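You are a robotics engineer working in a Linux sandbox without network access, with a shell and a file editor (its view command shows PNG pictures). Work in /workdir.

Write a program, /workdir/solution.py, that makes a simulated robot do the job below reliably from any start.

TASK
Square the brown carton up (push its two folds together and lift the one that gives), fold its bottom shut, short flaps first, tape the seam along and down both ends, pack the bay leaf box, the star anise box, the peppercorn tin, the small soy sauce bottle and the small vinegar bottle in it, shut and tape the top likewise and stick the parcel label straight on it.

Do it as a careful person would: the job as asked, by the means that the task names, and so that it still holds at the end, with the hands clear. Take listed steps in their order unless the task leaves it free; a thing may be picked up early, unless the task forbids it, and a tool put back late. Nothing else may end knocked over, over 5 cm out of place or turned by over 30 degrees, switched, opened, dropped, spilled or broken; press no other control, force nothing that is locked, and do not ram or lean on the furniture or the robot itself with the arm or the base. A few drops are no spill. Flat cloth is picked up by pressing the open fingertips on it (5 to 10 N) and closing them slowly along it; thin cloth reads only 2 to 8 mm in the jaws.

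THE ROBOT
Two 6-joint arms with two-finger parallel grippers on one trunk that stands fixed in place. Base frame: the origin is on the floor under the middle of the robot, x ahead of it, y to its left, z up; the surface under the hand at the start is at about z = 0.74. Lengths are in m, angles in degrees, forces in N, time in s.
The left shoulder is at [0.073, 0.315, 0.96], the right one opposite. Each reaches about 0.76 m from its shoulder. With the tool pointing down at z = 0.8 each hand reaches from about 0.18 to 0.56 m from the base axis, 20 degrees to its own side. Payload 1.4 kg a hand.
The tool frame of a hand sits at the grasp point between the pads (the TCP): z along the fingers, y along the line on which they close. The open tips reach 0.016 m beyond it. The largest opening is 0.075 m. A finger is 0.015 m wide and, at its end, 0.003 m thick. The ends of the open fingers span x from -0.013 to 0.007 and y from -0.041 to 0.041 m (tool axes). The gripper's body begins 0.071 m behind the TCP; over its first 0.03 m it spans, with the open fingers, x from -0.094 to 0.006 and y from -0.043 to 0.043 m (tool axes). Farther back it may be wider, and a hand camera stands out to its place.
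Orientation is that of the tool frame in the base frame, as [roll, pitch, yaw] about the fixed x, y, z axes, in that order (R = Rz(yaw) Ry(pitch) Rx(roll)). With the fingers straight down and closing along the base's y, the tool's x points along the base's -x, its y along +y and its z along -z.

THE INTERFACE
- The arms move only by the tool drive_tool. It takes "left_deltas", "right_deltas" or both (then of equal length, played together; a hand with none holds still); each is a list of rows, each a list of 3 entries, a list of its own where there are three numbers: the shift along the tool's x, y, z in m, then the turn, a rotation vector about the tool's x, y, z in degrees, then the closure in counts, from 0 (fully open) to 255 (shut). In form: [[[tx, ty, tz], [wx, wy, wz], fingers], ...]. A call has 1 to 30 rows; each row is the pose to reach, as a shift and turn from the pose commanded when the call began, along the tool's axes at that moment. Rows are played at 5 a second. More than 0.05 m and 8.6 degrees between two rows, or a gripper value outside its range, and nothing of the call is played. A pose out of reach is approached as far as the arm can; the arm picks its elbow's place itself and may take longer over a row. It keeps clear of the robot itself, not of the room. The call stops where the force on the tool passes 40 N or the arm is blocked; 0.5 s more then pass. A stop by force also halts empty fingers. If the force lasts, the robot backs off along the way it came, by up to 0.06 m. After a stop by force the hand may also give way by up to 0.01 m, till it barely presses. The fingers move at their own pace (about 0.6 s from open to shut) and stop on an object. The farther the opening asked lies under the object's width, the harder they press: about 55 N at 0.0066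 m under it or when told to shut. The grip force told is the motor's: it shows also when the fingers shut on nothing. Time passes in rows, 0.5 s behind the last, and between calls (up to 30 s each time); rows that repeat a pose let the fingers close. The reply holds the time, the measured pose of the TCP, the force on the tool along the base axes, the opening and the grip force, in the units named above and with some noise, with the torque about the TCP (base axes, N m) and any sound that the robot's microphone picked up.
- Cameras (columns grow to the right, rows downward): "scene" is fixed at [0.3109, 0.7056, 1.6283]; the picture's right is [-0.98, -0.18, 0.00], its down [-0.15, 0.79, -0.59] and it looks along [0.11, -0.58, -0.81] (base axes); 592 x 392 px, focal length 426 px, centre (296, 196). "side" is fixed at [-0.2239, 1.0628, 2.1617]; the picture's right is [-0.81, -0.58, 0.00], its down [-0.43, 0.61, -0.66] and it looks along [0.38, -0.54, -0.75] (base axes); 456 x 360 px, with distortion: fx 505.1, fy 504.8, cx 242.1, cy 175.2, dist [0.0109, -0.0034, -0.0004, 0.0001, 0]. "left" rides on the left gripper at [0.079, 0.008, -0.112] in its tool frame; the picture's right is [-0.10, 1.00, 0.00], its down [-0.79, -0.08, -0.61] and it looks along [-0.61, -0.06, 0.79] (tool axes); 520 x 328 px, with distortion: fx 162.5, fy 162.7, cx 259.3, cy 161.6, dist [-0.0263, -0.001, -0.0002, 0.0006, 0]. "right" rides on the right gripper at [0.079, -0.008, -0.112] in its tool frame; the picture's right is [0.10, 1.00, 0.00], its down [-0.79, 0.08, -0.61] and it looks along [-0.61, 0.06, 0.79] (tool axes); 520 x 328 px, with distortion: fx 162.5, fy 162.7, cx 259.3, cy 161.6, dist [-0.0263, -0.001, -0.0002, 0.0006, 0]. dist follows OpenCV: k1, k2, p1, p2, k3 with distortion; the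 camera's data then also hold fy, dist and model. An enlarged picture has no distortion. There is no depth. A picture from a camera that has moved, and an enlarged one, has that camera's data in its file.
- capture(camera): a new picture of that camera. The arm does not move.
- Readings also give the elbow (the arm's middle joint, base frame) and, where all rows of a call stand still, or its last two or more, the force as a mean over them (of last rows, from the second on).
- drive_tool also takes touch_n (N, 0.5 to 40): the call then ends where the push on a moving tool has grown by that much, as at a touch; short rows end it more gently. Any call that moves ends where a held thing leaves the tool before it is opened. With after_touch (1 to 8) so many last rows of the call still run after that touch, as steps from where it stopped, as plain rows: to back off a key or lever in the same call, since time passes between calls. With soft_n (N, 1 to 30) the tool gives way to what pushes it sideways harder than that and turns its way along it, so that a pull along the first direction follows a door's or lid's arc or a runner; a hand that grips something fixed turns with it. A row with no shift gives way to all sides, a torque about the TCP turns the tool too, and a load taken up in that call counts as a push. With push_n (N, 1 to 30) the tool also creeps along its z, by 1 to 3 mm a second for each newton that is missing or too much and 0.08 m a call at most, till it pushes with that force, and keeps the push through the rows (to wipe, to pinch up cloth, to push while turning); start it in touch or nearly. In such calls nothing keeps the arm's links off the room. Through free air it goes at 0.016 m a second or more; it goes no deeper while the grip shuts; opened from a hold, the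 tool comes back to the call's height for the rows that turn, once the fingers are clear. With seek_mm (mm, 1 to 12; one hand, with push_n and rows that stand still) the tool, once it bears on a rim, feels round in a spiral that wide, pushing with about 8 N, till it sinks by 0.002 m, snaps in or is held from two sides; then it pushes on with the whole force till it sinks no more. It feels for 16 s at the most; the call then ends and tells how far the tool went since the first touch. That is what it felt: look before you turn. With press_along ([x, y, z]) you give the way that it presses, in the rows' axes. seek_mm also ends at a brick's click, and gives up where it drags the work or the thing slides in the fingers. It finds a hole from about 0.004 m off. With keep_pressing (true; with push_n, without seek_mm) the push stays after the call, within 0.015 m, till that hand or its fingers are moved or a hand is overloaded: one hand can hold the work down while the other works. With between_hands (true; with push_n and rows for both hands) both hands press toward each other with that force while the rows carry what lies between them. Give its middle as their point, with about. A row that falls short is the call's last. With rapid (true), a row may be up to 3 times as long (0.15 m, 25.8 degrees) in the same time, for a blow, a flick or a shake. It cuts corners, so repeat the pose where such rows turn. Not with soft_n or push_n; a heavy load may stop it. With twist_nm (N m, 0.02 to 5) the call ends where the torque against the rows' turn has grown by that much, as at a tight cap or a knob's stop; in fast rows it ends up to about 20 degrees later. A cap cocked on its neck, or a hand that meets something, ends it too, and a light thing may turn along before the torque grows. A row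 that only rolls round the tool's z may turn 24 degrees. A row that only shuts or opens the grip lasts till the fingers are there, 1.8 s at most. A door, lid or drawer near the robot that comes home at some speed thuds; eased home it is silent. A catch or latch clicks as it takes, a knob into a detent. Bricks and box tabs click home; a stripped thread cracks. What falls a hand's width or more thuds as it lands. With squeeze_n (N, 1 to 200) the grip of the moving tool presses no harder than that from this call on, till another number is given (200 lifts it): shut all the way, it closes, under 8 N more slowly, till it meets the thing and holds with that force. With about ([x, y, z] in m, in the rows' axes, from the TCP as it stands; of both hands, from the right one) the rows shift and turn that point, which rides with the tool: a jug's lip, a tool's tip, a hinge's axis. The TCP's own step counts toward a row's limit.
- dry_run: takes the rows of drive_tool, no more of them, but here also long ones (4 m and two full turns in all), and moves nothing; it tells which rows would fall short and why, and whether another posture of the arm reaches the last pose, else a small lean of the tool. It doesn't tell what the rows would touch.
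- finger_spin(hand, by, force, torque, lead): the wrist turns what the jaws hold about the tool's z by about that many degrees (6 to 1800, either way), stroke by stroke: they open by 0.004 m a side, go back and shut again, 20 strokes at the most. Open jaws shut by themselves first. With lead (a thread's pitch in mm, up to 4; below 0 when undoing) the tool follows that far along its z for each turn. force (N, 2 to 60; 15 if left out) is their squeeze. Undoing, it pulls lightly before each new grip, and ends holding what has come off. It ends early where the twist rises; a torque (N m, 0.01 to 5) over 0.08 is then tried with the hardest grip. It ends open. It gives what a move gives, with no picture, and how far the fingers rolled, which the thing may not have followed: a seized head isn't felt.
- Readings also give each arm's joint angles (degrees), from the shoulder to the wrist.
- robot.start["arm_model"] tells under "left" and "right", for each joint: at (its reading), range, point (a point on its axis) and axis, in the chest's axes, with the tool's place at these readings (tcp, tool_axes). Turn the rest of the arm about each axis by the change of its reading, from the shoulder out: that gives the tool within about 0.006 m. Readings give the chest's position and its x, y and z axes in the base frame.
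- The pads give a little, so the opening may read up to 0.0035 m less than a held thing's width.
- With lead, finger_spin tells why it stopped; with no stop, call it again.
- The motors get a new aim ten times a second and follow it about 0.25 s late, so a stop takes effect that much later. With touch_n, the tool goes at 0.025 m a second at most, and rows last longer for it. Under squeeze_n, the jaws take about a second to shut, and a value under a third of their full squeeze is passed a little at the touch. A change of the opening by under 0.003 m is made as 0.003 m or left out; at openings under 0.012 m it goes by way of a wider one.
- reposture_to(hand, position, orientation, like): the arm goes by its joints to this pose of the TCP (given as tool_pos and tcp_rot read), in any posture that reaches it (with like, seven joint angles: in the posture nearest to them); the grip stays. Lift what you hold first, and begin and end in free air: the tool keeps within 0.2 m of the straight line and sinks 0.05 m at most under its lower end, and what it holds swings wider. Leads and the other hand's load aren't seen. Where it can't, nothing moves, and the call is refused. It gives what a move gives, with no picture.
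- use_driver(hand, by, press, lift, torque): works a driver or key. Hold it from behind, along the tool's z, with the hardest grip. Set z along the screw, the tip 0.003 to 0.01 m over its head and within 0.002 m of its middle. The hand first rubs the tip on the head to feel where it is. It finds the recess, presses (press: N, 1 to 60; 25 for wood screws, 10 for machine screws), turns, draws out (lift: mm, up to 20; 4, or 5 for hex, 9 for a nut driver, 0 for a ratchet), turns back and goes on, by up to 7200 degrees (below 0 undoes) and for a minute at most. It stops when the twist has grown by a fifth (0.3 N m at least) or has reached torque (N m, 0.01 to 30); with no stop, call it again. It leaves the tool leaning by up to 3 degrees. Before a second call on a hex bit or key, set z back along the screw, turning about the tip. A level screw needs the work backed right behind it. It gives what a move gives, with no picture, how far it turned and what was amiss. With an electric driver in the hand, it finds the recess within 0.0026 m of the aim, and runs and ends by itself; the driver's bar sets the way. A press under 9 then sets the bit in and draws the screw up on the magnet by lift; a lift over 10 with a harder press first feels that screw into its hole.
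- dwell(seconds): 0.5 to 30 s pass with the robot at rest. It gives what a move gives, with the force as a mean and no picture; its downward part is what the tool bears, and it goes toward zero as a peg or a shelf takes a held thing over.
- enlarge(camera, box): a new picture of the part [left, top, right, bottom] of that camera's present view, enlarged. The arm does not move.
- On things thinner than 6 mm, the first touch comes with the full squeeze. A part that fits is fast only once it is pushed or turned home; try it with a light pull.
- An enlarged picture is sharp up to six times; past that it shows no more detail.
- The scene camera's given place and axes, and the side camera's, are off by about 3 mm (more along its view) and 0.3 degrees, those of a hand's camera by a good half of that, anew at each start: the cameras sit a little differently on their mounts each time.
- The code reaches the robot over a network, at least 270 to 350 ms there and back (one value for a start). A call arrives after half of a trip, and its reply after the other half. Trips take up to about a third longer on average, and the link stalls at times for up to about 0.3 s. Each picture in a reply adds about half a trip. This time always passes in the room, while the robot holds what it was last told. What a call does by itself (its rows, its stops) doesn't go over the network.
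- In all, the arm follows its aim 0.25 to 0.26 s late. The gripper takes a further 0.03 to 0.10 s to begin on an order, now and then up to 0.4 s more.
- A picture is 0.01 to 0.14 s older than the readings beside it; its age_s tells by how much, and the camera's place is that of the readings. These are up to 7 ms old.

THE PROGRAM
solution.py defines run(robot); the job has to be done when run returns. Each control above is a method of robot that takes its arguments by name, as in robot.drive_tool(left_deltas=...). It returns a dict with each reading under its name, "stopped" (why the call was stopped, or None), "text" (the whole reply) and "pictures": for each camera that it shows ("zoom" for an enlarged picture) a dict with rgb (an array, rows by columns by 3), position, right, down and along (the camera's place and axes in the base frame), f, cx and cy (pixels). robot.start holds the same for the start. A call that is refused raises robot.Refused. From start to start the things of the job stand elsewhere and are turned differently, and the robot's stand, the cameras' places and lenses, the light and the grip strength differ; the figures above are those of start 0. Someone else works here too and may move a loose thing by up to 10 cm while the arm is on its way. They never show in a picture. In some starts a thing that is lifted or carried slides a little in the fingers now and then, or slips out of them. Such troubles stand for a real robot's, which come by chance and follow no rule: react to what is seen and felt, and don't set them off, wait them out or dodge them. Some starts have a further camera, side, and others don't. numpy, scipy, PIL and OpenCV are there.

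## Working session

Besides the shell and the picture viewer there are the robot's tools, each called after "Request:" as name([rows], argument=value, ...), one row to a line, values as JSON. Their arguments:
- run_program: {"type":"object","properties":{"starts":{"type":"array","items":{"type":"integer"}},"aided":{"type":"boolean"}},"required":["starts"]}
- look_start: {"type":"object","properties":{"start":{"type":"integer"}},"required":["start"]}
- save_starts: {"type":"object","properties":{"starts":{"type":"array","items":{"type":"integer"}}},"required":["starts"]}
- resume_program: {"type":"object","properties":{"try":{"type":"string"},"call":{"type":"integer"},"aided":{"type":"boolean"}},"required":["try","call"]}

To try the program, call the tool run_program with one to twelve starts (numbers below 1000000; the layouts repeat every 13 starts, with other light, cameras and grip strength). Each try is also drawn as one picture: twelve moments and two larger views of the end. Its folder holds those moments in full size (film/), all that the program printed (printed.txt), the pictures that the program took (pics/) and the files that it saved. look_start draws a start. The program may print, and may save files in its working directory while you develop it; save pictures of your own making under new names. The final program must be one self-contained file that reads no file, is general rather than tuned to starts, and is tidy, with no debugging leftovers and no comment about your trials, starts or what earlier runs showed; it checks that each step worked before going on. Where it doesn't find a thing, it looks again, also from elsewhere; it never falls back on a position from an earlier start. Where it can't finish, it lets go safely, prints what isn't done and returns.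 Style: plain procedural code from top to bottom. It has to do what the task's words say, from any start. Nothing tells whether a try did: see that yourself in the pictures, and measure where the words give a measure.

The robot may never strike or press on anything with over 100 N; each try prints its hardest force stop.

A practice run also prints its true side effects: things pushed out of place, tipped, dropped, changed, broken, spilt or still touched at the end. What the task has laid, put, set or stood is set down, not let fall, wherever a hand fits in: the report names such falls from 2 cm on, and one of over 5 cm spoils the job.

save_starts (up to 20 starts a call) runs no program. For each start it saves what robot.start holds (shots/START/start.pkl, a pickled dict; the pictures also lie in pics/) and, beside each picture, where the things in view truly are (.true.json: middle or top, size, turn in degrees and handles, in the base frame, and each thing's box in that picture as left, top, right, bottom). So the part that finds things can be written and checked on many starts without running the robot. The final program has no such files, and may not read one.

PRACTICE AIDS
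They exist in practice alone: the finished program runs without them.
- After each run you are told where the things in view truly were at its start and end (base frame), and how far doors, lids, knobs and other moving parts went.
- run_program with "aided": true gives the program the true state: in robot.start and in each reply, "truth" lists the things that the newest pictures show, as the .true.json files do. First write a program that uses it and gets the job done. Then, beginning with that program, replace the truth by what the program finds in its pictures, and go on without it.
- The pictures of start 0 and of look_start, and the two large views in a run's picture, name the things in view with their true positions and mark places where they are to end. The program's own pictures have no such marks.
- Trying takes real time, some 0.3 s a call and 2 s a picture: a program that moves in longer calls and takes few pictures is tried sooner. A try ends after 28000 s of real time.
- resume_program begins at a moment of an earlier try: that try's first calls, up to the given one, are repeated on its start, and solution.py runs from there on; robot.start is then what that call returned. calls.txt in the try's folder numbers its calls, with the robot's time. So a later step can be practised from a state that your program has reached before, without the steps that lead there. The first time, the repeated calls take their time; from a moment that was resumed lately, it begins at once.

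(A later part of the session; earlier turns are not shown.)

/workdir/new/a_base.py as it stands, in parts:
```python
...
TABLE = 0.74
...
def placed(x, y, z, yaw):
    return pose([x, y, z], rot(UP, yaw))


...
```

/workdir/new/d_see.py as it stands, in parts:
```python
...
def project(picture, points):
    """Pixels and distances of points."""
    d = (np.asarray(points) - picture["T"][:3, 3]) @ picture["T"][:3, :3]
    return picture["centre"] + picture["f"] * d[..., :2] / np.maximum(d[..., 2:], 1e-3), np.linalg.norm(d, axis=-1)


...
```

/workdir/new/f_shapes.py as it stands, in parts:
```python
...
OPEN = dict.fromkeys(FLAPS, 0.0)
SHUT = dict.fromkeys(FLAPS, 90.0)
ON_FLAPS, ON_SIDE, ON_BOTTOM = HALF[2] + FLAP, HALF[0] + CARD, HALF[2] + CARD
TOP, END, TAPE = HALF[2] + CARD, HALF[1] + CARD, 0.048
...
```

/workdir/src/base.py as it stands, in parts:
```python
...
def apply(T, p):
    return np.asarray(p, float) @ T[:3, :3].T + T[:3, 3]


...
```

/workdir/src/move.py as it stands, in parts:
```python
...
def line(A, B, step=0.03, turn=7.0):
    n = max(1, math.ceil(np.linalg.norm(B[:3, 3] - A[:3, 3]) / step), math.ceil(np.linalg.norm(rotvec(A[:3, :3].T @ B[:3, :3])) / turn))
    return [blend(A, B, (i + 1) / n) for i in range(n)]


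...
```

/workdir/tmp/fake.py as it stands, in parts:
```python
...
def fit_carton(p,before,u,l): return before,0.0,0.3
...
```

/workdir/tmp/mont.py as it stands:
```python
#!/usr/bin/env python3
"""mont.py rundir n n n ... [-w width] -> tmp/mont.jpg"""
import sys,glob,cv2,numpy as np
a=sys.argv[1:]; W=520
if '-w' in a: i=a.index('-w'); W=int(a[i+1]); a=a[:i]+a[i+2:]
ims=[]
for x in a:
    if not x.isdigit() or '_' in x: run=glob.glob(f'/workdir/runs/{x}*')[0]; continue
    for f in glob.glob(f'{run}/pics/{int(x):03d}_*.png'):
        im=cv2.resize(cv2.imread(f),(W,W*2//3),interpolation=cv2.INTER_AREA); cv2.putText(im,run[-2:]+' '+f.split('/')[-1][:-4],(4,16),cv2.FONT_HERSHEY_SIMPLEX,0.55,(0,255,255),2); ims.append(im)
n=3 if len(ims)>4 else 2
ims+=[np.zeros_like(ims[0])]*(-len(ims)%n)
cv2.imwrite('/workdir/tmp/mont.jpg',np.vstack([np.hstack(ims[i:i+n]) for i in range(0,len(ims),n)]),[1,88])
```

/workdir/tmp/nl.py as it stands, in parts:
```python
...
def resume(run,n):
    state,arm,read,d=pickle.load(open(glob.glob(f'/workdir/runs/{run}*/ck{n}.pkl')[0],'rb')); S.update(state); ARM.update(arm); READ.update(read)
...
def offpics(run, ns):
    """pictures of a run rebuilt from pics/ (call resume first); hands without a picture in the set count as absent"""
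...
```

View /workdir/tmp/mont.jpg

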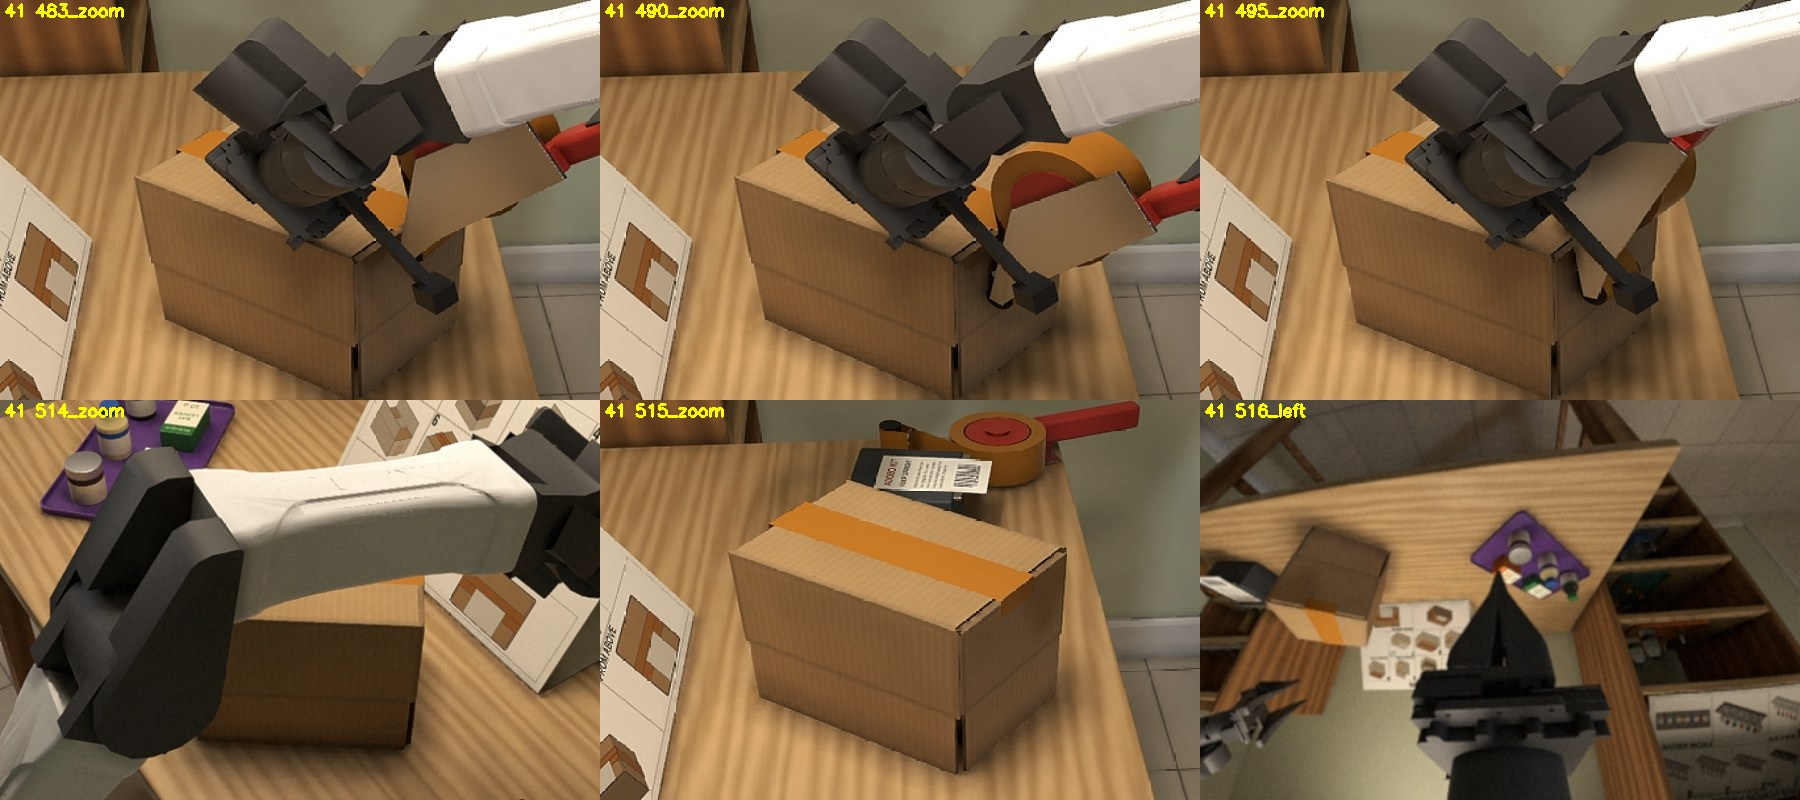

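```bash
cd /workdir; for r in 077 085; do echo == $r; grep '^roll \[' runs/${r}*/log.txt | sed 's/heard: //; s/trim \[[^]]*\]//; s/^roll //' | cut -c1-80 | paste - - | head -20; done
```

```text
== 077
[-146 -4] 86 0 at [-4 -146 -3]  true [-3 -144 -2] box [0 0]	[-134 -4] 86 0 at [-1 -131 -15]  true [-2 -130 -15] box [0 0]
[-126 -4] 86 2 at [1 -126 -3]  true [-1 -128 -2] box [0 0]	[-126 -4] 86 5 at [1 -122 -3]  true [-1 -128 -2] box [0 0]
[-126 -4] 86 5 at [1 -122 -3]  true [-1 -128 -3] box [0 0]	[-122 6] 86 5.0 at [-2 -121 1]  true [-3 -127 2] box [0 0] rip
[-122 16] 86 5.0 at [-2 -121 11]  true [-5 -127 12] box [0 0]	[-122 26] 86 4.9 at [-1 -121 26]  true [-1 -127 27] box [0 0] rip
[-122 36] 86 4.2 at [-1 -122 35]  true [-2 -128 36] box [0 0] rip	[-122 46] 86 3.5 at [1 -122 50]  true [0 -127 51] box [0 0]
[-122 56] 86 3.0 at [2 -114 60]  true [2 -117 62] box [-1 -1] rip	[-122 66] 86 3.0 at [-2 -81 63]  true [0 -80 65] box [-1 -1]
[-81 66] 83 5 at [-1 -72 62]  true [-1 -72 64] box [-1 -1] rip	[-65 66] 80 5 at [2 -69 62]  true [3 -70 65] box [-1 -1]
[-49 66] 78 5 at [3 -54 62]  true [5 -53 65] box [-1 -1] rip	[-32 66] 75 5 at [0 -34 62]  true [2 -35 65] box [-1 -1] rip
[-16 66] 75 5 at [-1 -17 62]  true [-1 -18 65] box [-1 -1] rip	[0 66] 75 5 at [-1 -3 62]  true [0 -6 65] box [-1 -1]
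[18 66] 66 5 at [0 20 62]  true [1 19 65] box [-1 -1] rip	[35 66] 58 5 at [0 36 62]  true [1 37 64] box [-1 -1]
[53 66] 49 5 at [-1 53 62]  true [0 52 65] box [-1 -1] rip	[70 66] 40 5 at [-1 71 62]  true [-1 72 64] box [-1 -1] rip
[85 62] 40 3.5 at [1 82 62]  true [2 82 65] box [-1 -1]	[93 62] 40 3.5 at [1 92 62]  true [0 93 65] box [-1 -1]
[101 62] 40 3.5 at [-1 100 62]  true [0 102 64] box [-1 -1] rip	[109 62] 40 3.5 at [0 112 60]  true [2 126 48] box [-1 -1]
[117 62] 40 3.5 at [-5 126 37]  true [-4 128 37] box [-1 -1]	[126 37] 40 4.5 at [1 118 37]  true [6 126 36] box [-1 -1] rip
[118 28] 40 4.5 at [4 118 32]  true [9 124 32] box [-1 -1] rip	[118 19] 40 4.5 at [4 118 19]  true [8 123 20] box [-1 -1]
[118 10] 40 4.5 at [3 118 11]  true [6 125 11] box [-1 -1] rip	[118 1] 40 4.5 at [2 118 2]  true [6 125 3] box [-1 -1]
[118 -8] 40 4.5 at [1 119 -10]  true [5 125 -9] box [-1 -1]	[119 -8] 48 4.5 at [-5 118 -16]  true [-1 126 -17] box [-1 -1]
[119 -8] 56 4.5 at [2 113 -6]  true [7 126 -6] box [1 -7] snap	[119 -8] 64 4.5 at [13 116 3]  true [18 129 3] box [1 -7]
[139 -8] 50 0 at [-8 140 -19]  true [-3 150 -20] box [1 -7]	
== 085
[-146 -4] 86 0 at [-1 -150 0]  true [-10 -147 3] box [1 1]	[-134 -4] 86 0 at [-3 -128 -15]  true [-14 -129 -12] box [1 1]
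[-126 -4] 86 2 at [-1 -124 -7]  true [-11 -126 -4] box [1 1]	[-126 -4] 86 5 at [-1 -120 -7]  true [-12 -127 -3] box [1 1] rip
[-126 -4] 86 5 at [-1 -120 -6]  true [-12 -127 -2] box [1 1]	[-120 6] 86 5.0 at [0 -120 5]  true [-9 -127 9] box [1 1] snap, rip
[-120 16] 86 5.0 at [1 -119 14]  true [-10 -126 18] box [1 1] rip	[-120 26] 86 4.9 at [0 -120 25]  true [-10 -126 28] box [1 1]
[-120 36] 86 4.2 at [-1 -120 37]  true [-13 -126 40] box [1 1] rip	[-120 46] 86 3.5 at [5 -115 52]  true [-3 -118 57] box [1 1] rip
[-120 56] 86 3.0 at [-3 -82 59]  true [-11 -82 62] box [1 1]	[-82 66] 83 5 at [-2 -71 57]  true [-12 -71 62] box [1 1] rip
[-66 66] 81 5 at [0 -69 57]  true [-9 -69 62] box [1 1]	[-49 66] 78 5 at [-1 -53 57]  true [-9 -54 63] box [1 1] rip
[-33 66] 75 5 at [0 -34 57]  true [-11 -35 63] box [1 1] rip	[-16 66] 75 5 at [0 -19 57]  true [-10 -19 62] box [1 1]
[0 66] 75 5 at [0 -1 57]  true [-10 -4 62] box [1 1] rip	[18 66] 66 5 at [-1 20 57]  true [-11 18 63] box [1 1] rip
[35 66] 58 5 at [-2 33 57]  true [-12 33 62] box [1 1]	[53 66] 49 5 at [-2 51 58]  true [-12 51 62] box [1 1] rip
[70 66] 40 5 at [4 69 57]  true [-4 67 64] box [1 1] rip	[85 57] 40 3.5 at [5 83 58]  true [-4 83 62] box [1 1]
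[93 57] 40 3.5 at [4 94 58]  true [-4 95 62] box [1 1]	[101 57] 40 3.5 at [1 101 58]  true [-8 100 63] box [1 1] rip
[109 57] 40 3.5 at [-1 108 58]  true [-9 106 64] box [1 1]	[117 57] 40 3.5 at [-9 125 38]  true [-18 126 41] box [1 1]
[125 38] 40 4.5 at [-1 119 32]  true [-9 124 36] box [1 1] rip	[119 28] 40 4.5 at [4 118 30]  true [-4 126 32] box [1 1]
[118 17] 40 4.5 at [4 119 21]  true [-2 125 24] box [1 1] rip	[119 7] 40 4.5 at [3 119 7]  true [-2 126 8] box [0 0] rip
[119 -3] 40 4.5 at [1 119 -1]  true [-3 127 1] box [0 0]	[119 -13] 40 4.5 at [0 120 -13]  true [-6 126 -10] box [0 0] snap, rip
[120 -13] 48 4.5 at [0 119 -16]  true [-6 125 -13] box [0 0]	[120 -13] 56 4.5 at [6 120 -8]  true [-3 130 -6] box [1 -1] rip, snap
[120 -13] 64 4.5 at [12 123 1]  true [0 132 3] box [1 -1]	[140 -13] 50 0 at [-13 141 -25]  true [-25 145 -23] box [1 -1]
```

```bash
cd /workdir/tmp; cat > t12.py <<'E'
exec(open('nl.py').read())
resume('102_start41',4)
P=offpics('102_start41',[490,495,467]); B=placed(0.511,-0.080,TABLE+ON_FLAPS,51)
ims=[]
for p in P:
    B2=fit_carton([p],B,SHUT,OPEN)[0] if 0 else B
    im=cv2.resize(p['rgb'][...,::-1],None,fx=3,fy=3,interpolation=cv2.INTER_CUBIC)
    for x in (-0.0785,-0.04,-0.02,0,0.02,0.04,0.0785):
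        uv=project(p,apply(B2,[[x,END,TOP],[x,END,TOP-0.08],[x,-END,TOP]]))[0]*3+1
        cv2.line(im,tuple(uv[0].astype(int)),tuple(uv[1].astype(int)),(0,255,0) if x==0 else (255,255,0),1)
        if x==0: cv2.line(im,tuple(uv[0].astype(int)),tuple(uv[2].astype(int)),(0,255,0),1)
    c=(project(p,apply(B2,[0,0.08,TOP]))[0]*3).astype(int); ims.append(im[max(c[1]-300,0):max(c[1]-300,0)+620,c[0]-300:c[0]+300])
cv2.imwrite('mont.jpg',np.hstack([cv2.resize(i,(600,620)) for i in ims]))
E
python3 t12.py
```

```text
(no output)
```

View /workdir/tmp/mont.jpg

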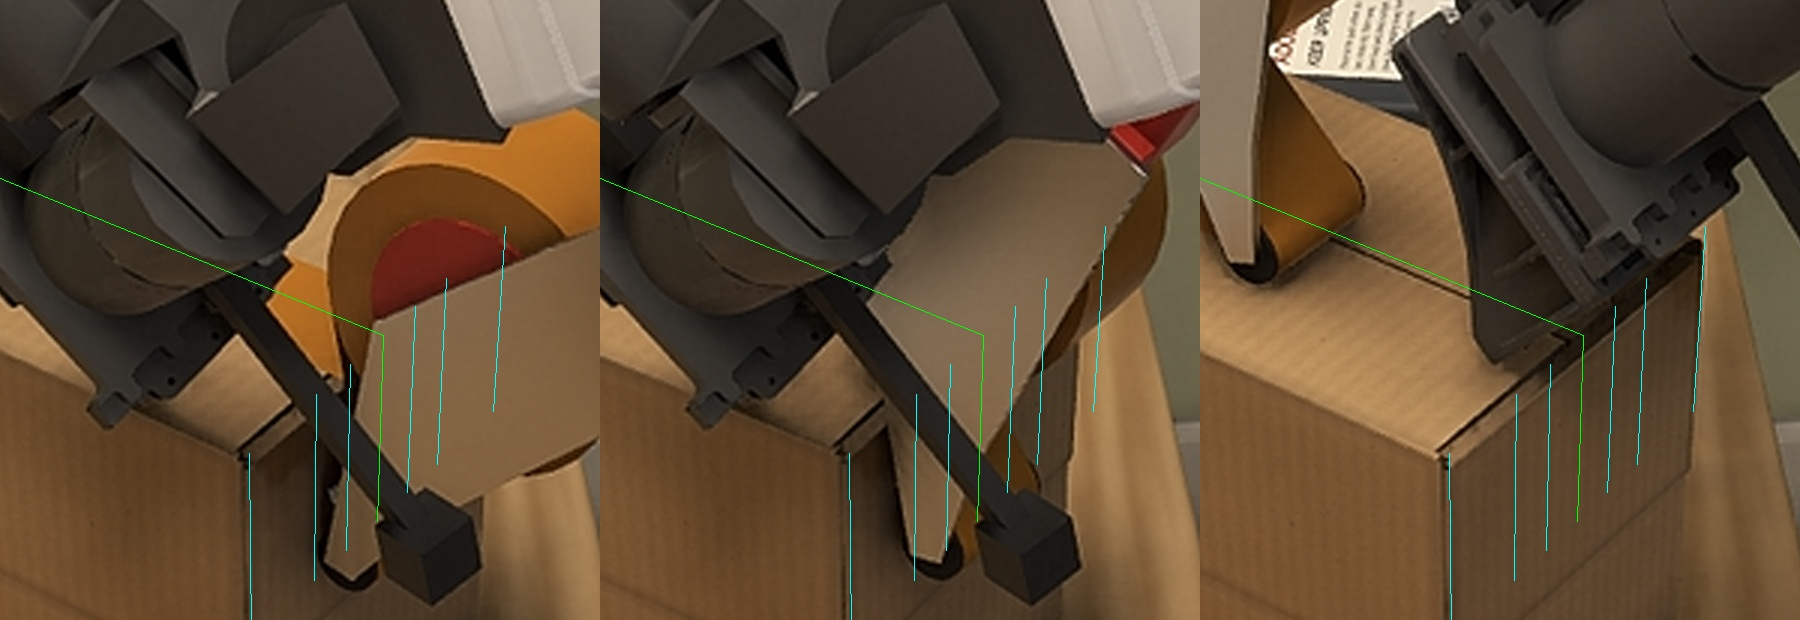

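```bash
cd /workdir; grep -vE "^seen (board|tray|bay|star|pepp|small|label)|^squeeze|^roll |^push|^pinch" runs/102_start42/log.txt | cut -c1-150 | head -64; echo; tail -24 runs/102_start44/log.txt | cut -c1-150
```

```text
flaws 4644 3604 [-0. 0. -0.4 1.5 0.4 -1.9] [0.1 0.3 0. -3.1 -0.7 3.1] []
seen carton [0.411 0.204 0.74 ] 0 1.34 miss [1 4] 0
seen gun [0.427 -0.149 0.769] -12 0.51 miss [-3 11] -12
CHECK 0 look at the table t=94.2 cpu=33 03:50 292MB
parking [0.282 -0.46 ] 30 score 1.0 aside 0.55
carry grip 1 score 0.85
seen gun [0.429 -0.155 0.769] -2 0.59 miss [-1 5] -2
gun grip [-2 -2 -2] [0.1 0. 0.1] 0.0218
said 107.4 stopped in row 4 (right hand): the held thing left the tool; the commanded pose is now the measured one
FAILED the arm stopped in row 4 (right hand): the held thing left the tool; the commanded pose is now the measured one [' File "solution.py", line 134
last: ['left_joint angles: [-9.8, -25.0, 0.0, 119.7, 62.4, 85.4, -7.5]', 'right_joint angles: [24.4, 17.1, 0.0, 123.1, 20.6, 99.8, 22.6]', "right join
parking [0.282 -0.46 ] 30 score 1.0 aside 0.55
carry grip 1 score 0.85
seen gun [0.427 -0.157 0.769] -6 0.68 miss [-1 7] 1
gun grip [-1 -2 -3] [0. 0.1 0.2] 0.0218
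CHECK 1 lay the tape gun ready t=153.0 cpu=36 03:51 292MB
seen carton [0.412 0.204 0.74 ] 0 1.17 miss [2 4] 0
touched -0.012 -1 1
flaws 4644 3603 [-0.1 0. -0.4 1.5 0.4 -1.9] [0.1 0.3 0. -3.1 -0.7 3.1] [-0.2 0.2]
seen carton [0.412 0.204 0.74 ] 0 2.25 miss [2 4] 0
at folds [-18 129 2] [-22 -251 11] want 11 span 380
seen carton [0.413 0.213 0.74 ] 1 1.04 miss [2 5] -0
at folds [-19 125 2] [-21 -250 12] want 12 span 375
seen carton [0.408 0.19 0.74 ] 6 1.28 miss [1 5] 0
at folds [-17 113 2] [-24 -257 9] want 10 span 370
slide 0 0 [-4 0 -4] [3 -1 7]
slide 10 0 [-3 8 -4] [3 6 7]
slide 10 13 [-2 6 1] [2 6 7]
slide 10 27 [1 5 -1] [2 6 8]
slide 10 40 [4 4 -5] [1 7 9]
over 10 [2 -11 4] [3 -8 2] c=[371 148 828] y=5 t=5 lw=135 B:l0,r-0,f0,b0 T:l0
carton [410 151] moved [-5 -21] 0 sh=2 0.29/0.59/456 miss [0 3] 0
square c=[366 143 818] y=6 t=0 lw=92 B:l0,r-0,b0 T:l0,r0
CHECK 2 square the carton up t=388.7 cpu=42 03:57 292MB
stand-up right [0.02 45. -1. 0.01] 40 [340 40] 0 0.83
carton [411 150] moved [1 -1] 0 sh=2 0.28/0.75/475 miss [0 2] -0
at flap [-3 -3 -3] c=[367 144 818] y=6 t=0 lw=92 B:l0,r-0,f0,b0 T:b0
hooked 0.003 c=[458 160 906] y=5 t=37 lw=90 B:l0,r-0,f1,b-2 T:b0
stood c=[346 64 911] y=-1 t=90 lw=83 B:l0,r-0,f1,b2 T:r0
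carton [347 55] moved [7 15] 1 sh=-7 0.24/0.39/457 0.07/0.09/373 miss [1 -9] 0
CHECK 3 stand the carton on its top flaps t=433.6 cpu=48 03:58 292MB
place [0.453 -0.097] 5 score 0.67
place [0.44 -0.085] 10 score 0.56
place [0.44 -0.072] 45 score 0.74
carton [348 54] moved [1 -1] 0 sh=-6 0.26/0.55/454 miss [2 -9] -0
placed [453 -97 866] 5 c=[449 -93 913] y=5 t=91 lw=90 B:l0,r-0,f1,b1 T:r0
carton [450 -96] moved [-3 2] 0 0.23/0.62/347 miss [2 -4] -0
carton [453 -99] moved [2 -3] 1 0.27/0.51/398 miss [3 -1] -1
folded c=[442 -71 911] y=44 t=90 lw=90 B:l87,r87,f46,b43 T:l0
CHECK 4 fold its bottom flaps t=617.7 cpu=59 04:05 292MB
seen gun [0.295 -0.459 0.769] 28 0.17 miss [6 -3] -1
seen gun [0.294 -0.46 0.769] 28 0.17 miss [5 -4] -1
seen gun [0.294 -0.454 0.769] 29 0.67 miss [5 2] 0
seen gun [0.292 -0.459 0.769] 29 0.14 miss [3 -3] -0
seen gun [0.341 -0.452 0.769] 108 0.23 miss [52 4] 79
seen gun [0.294 -0.452 0.769] 29 0.56 miss [5 4] 0
seen gun [0.292 -0.459 0.769] 29 0.2 miss [3 -3] -0
seen gun [0.293 -0.46 0.769] 28 0.21 miss [4 -4] -1
seen gun [0.294 -0.452 0.769] 29 0.56 miss [5 4] 0
seen gun [0.293 -0.46 0.769] 28 0.21 miss [4 -4] -1
seen gun [0.294 -0.459 0.769] 28 0.21 miss [5 -3] -1
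seen gun [0.294 -0.452 0.769] 29 0.55 miss [5 4] -0
seen gun [0.293 -0.459 0.769] 28 0.19 miss [4 -3] -1
seen gun [0.294 -0.459 0.769] 28 0.19 miss [5 -3] -1

squeeze 7 12 [-9 6 14] [1 -2 1] span 367
squeeze 10 18 [-7 9 23] [1 -4 2] span 362
squeeze 22 14.4 [-5 15 50] [1 -3 1] span 360
squeeze 34 8 [3 25 76] [1 -1 1] span 356
slide 0 0 [1 0 -6] [1 -2 3]
slide 20 0 [-6 8 -4] [-1 3 2]
slide 40 0 [3 5 6] [-1 2 2]
slide 60 0 [1 5 2] [0 4 3]
slide 80 0 [1 3 -3] [0 4 5]
slide 80 13 [1 3 -5] [0 4 5]
slide 80 27 [1 2 -5] [0 4 5]
slide 80 40 [2 1 -3] [0 4 6]
over 80 [2 2 8] [-9 -16 7] c=[331 -99 828] y=-7 t=5 lw=132 B:l0,r-0,b0 T:l0,r-0
carton [371 -94] moved [-2 -9] 3 sh=3 0.07/0.09/424 miss [-3 0] 0 UNCLEAR
carton [369 -95] moved [-3 -9] 3 sh=3 0.08/0.23/766 miss [-5 0] 1 UNCLEAR
carton [378 -206] moved [6 -120] 2 sh=14 0.06/0.02/1101 miss [3 -123] -2 UNCLEAR
FAILED the carton is not to be seen as it should stand ['Traceback (most recent call last):', ' step()', ' File "solution.py", line 1491, in square_up
last: ['left_joint angles: [46.7, 18.1, 0.0, 80.4, 55.0, 116.4, 51.7]', 'right_joint angles: [5.7, 10.9, 0.0, 91.2, 71.6, 95.0, 96.0]', "right joints 
travel right room 0.14 4
carton [365 -152] moved [-7 -67] 5 sh=-17 0.10/0.10/554 miss [-10 -70] 1 UNCLEAR
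carton [360 -168] moved [-13 -82] 4 sh=-6 0.10/0.02/1017 miss [-15 -85] -0 UNCLEAR
carton [386 -170] moved [14 -85] 4 sh=-5 0.09/0.06/1361 miss [11 -88] -0 UNCLEAR
FAILED the carton is not to be seen as it should stand ['Traceback (most recent call last):', ' find_carton()', ' File "solution.py", line 1255, in fi
last: ['left_joint angles: [46.8, 17.8, 0.0, 80.8, 54.8, 116.6, 51.5]', 'right_joint angles: [5.6, 10.7, 0.0, 92.0, 71.0, 95.1, 95.6]', "right joints 
```

View /workdir/runs/102_start44/m0.jpg

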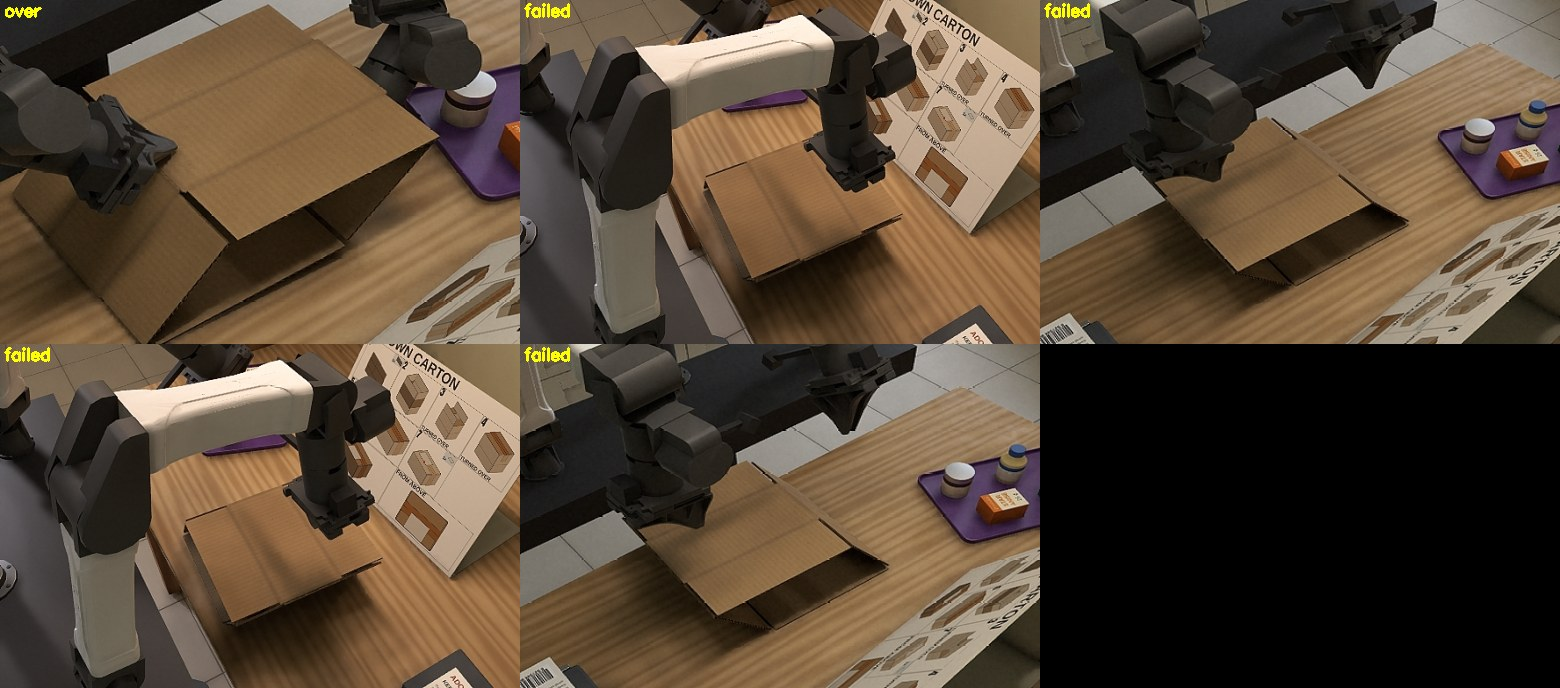

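```bash
cd /workdir; tail -42 runs/102_start44/calls.txt | head -0; awk '{print $1,$2,$4}' runs/102_start44/calls.txt | sed -n '88,125p' | tr '\n' ';'; ls runs/102_start44/film | tr '\n' ' '; ls runs/102_start44/pics | grep png | tail -24 | tr '\n' ' '
```

```text
88 183.3 drive_tool;89 188.2 drive_tool;90 188.5 enlarge;91 219.6 dwell;92 250.4 dwell;93 281.3 dwell;94 312.2 dwell;95 315.9 drive_tool;96 316.4 enlarge;97 316.9 enlarge;98 317.4 capture;99 318.0 capture;100 320.2 enlarge;101 320.8 enlarge;102 321.3 capture;103 321.9 capture;104 328.9 drive_tool;105 334.0 drive_tool;106 334.4 enlarge;107 335.0 enlarge;108 335.5 capture;109 340.1 enlarge;110 340.6 enlarge;111 342.7 dwell;112 343.8 drive_tool;113 345.2 drive_tool;114 347.6 drive_tool;115 351.7 drive_tool;116 352.7 drive_tool;117 354.0 drive_tool;118 356.3 drive_tool;119 366.1 drive_tool;120 366.5 enlarge;121 367.0 enlarge;122 367.5 capture;123 368.1 capture;124 370.5 enlarge;125 371.0 enlarge;00_0s.png 01_19s.png 02_36s.png 03_68s.png 04_104s.png 05_124s.png 06_141s.png 07_167s.png 08_220s.png 09_312s.png 10_348s.png 11_392s.png 123_left.png 124_right.png 125_zoom.png 126_zoom.png 127_left.png 128_right.png 132_zoom.png 133_zoom.png 134_left.png 135_zoom.png 136_zoom.png 148_zoom.png 149_zoom.png 150_left.png 151_right.png 152_zoom.png 153_zoom.png 154_left.png 155_right.png 158_zoom.png 159_zoom.png 161_left.png 162_zoom.png 163_zoom.png 
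```

```bash
cd /workdir; python3 - <<'E'
import cv2,numpy as np,glob
d='runs/102_start44/'
fs=[d+'film/08_220s.png',d+'film/09_312s.png',d+'film/10_348s.png']+sorted(glob.glob(d+'pics/09[67]*png'))+sorted(glob.glob(d+'pics/100*png'))
ims=[cv2.resize(cv2.imread(f),(600,400)) for f in fs]
cv2.imwrite('tmp/mont.jpg',np.vstack([np.hstack(ims[:3]),np.hstack(ims[3:6])]))
E
```

```text
Traceback (most recent call last):
  File "<stdin>", line 5, in <module>
ValueError: need at least one array to concatenate
```

View /workdir/tmp/mont.jpg

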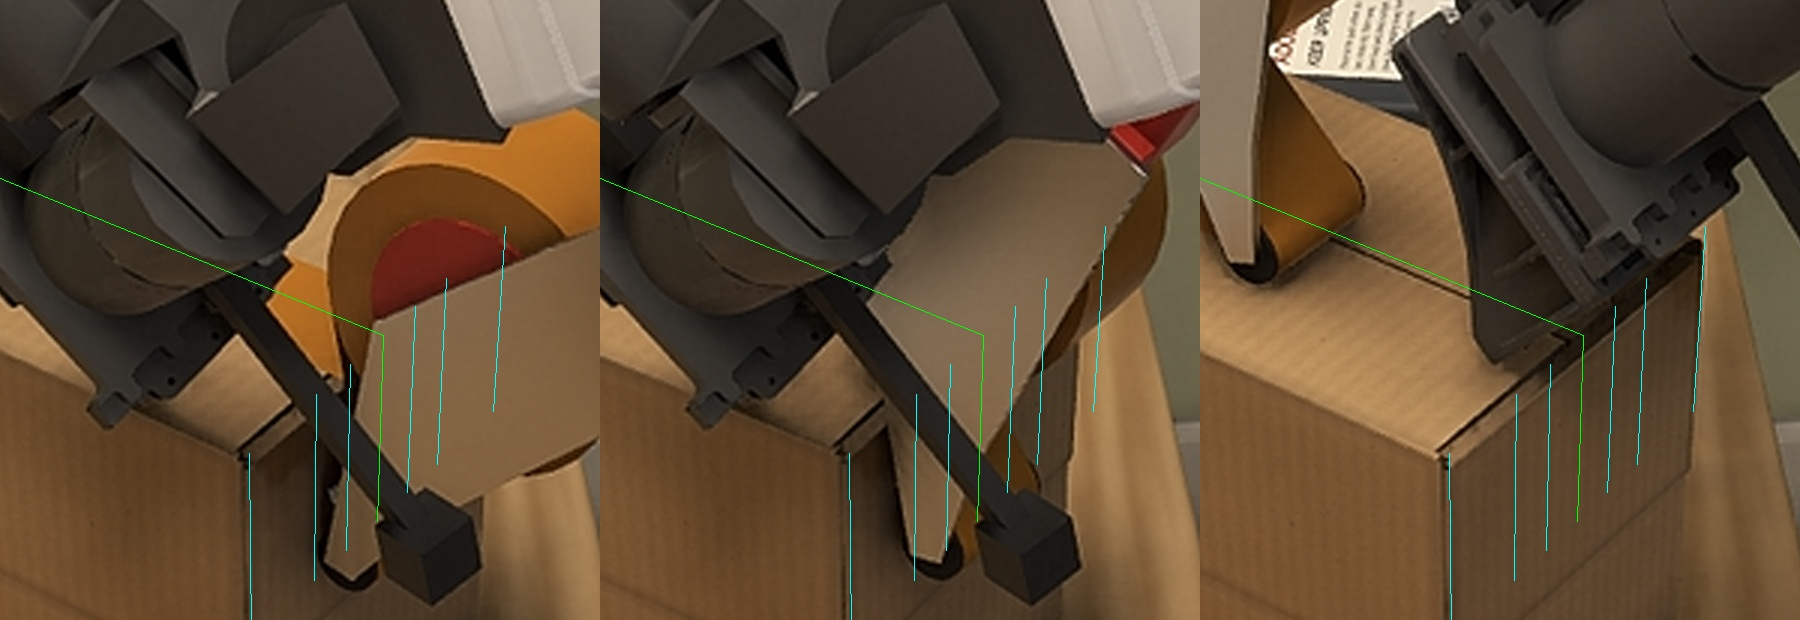

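```bash
cd /workdir; python3 - <<'E'
import cv2,numpy as np,glob
d='runs/102_start44/'
fs=[d+'film/08_220s.png',d+'film/09_312s.png',d+'film/10_348s.png']
ims=[cv2.imread(f) for f in fs]; print(ims[0].shape)
cv2.imwrite('tmp/mont.jpg',np.hstack([cv2.resize(i,(640,int(640*i.shape[0]/i.shape[1]))) for i in ims]))
E
ls runs/102_start44/pics | grep png | tr '\n' ' ' | cut -c380-900
```

```text
(400, 640, 3)
zoom.png 050_zoom.png 051_right.png 071_zoom.png 072_zoom.png 073_left.png 074_right.png 111_zoom.png 121_zoom.png 122_zoom.png 123_left.png 124_right.png 125_zoom.png 126_zoom.png 127_left.png 128_right.png 132_zoom.png 133_zoom.png 134_left.png 135_zoom.png 136_zoom.png 148_zoom.png 149_zoom.png 150_left.png 151_right.png 152_zoom.png 153_zoom.png 154_left.png 155_right.png 158_zoom.png 159_zoom.png 161_left.png 162_zoom.png 163_zoom.png 
```

View /workdir/tmp/mont.jpg

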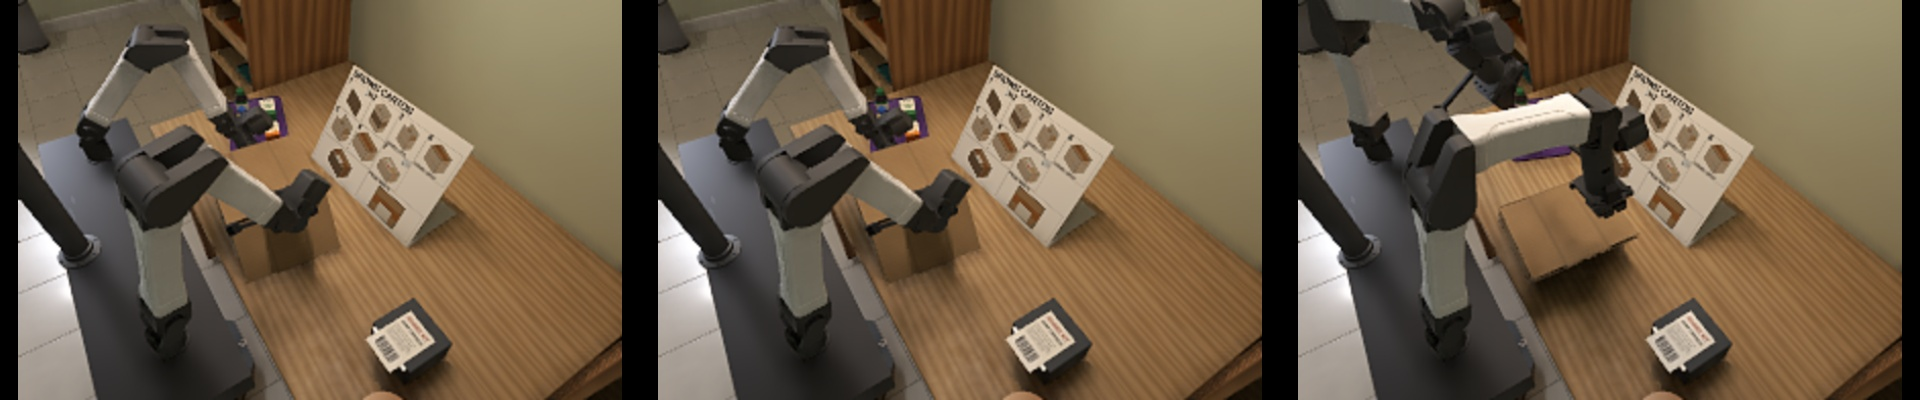

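```bash
cd /workdir; tmp/mont.py 102_start44 111 121 122 123 124 126 -w 560; grep -A3 "^over" runs/102_start4[1235678]/log.txt | grep -E "over|square" | cut -c6-130
```

```text
102_start41/log.txt:over 0 [1 -2 1] [-1 1 0] c=[463 -20 826] y=13 t=4 lw=133 B:l0,r0,b0 T:l0,r0
102_start41/log.txt-square c=[459 -14 818] y=12 t=0 lw=92 B:l0,r0,f0 T:l-0,r0
102_start41/log.txt-CHECK 2 square the carton up t=518.4 cpu=49 04:00 288MB
102_start42/log.txt:over 10 [2 -11 4] [3 -8 2] c=[371 148 828] y=5 t=5 lw=135 B:l0,r-0,f0,b0 T:l0
102_start42/log.txt-square c=[366 143 818] y=6 t=0 lw=92 B:l0,r-0,b0 T:l0,r0
102_start42/log.txt-CHECK 2 square the carton up t=388.7 cpu=42 03:57 292MB
102_start43/log.txt:over 0 [-1 -1 4] [1 2 1] c=[356 21 827] y=0 t=4 lw=133 B:l0,r-0,b0 T:l0,r-0
102_start43/log.txt-square c=[356 25 818] y=0 t=0 lw=92 B:l0,r-0,f0 T:l0,r-0
102_start43/log.txt-CHECK 2 square the carton up t=399.5 cpu=44 03:57 292MB
102_start45/log.txt:over 0 [4 -1 4] [-2 1 0] c=[369 -24 826] y=0 t=4 lw=132 B:l1,r-0,f0,b0 T:r-0
102_start45/log.txt-square c=[365 -19 818] y=-1 t=0 lw=90 B:l1,r0,f0 T:l0,r0
102_start45/log.txt-CHECK 2 square the carton up t=332.6 cpu=40 03:56 293MB
102_start46/log.txt:over 70 [2 -3 2] [1 -1 1] c=[344 -25 827] y=-2 t=5 lw=133 B:l0,r-0,b0 T:l0,r-0
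102_start46/log.txt-square c=[341 -19 818] y=-2 t=0 lw=92 B:l-0,r0,f0 T:l-0,r0
102_start46/log.txt-CHECK 2 square the carton up t=321.1 cpu=42 03:55 287MB
102_start47/log.txt:over 0 [2 0 7] [1 1 1] c=[365 177 826] y=4 t=4 lw=131 B:l0,r-0,b0 T:l0,r-0
102_start47/log.txt-square c=[364 184 818] y=4 t= lw=90 B:l0,r0,f0,b0 T:l-0,r0
102_start47/log.txt-CHECK 2 square the carton up t=336.4 cpu=42 03:56 288MB
102_start48/log.txt:over 60 [5 -11 0] [-5 -8 2] c=[444 -82 828] y=2 t=5 lw=135 B:l0,r-0,f0,b0 T:l0
102_start48/log.txt-square c=[437 -72 818] y=1 t=0 lw=92 B:l-0,r0,f0 T:l-0,r0
102_start48/log.txt-CHECK 2 square the carton up t=316.2 cpu=39 03:54 293MB
```

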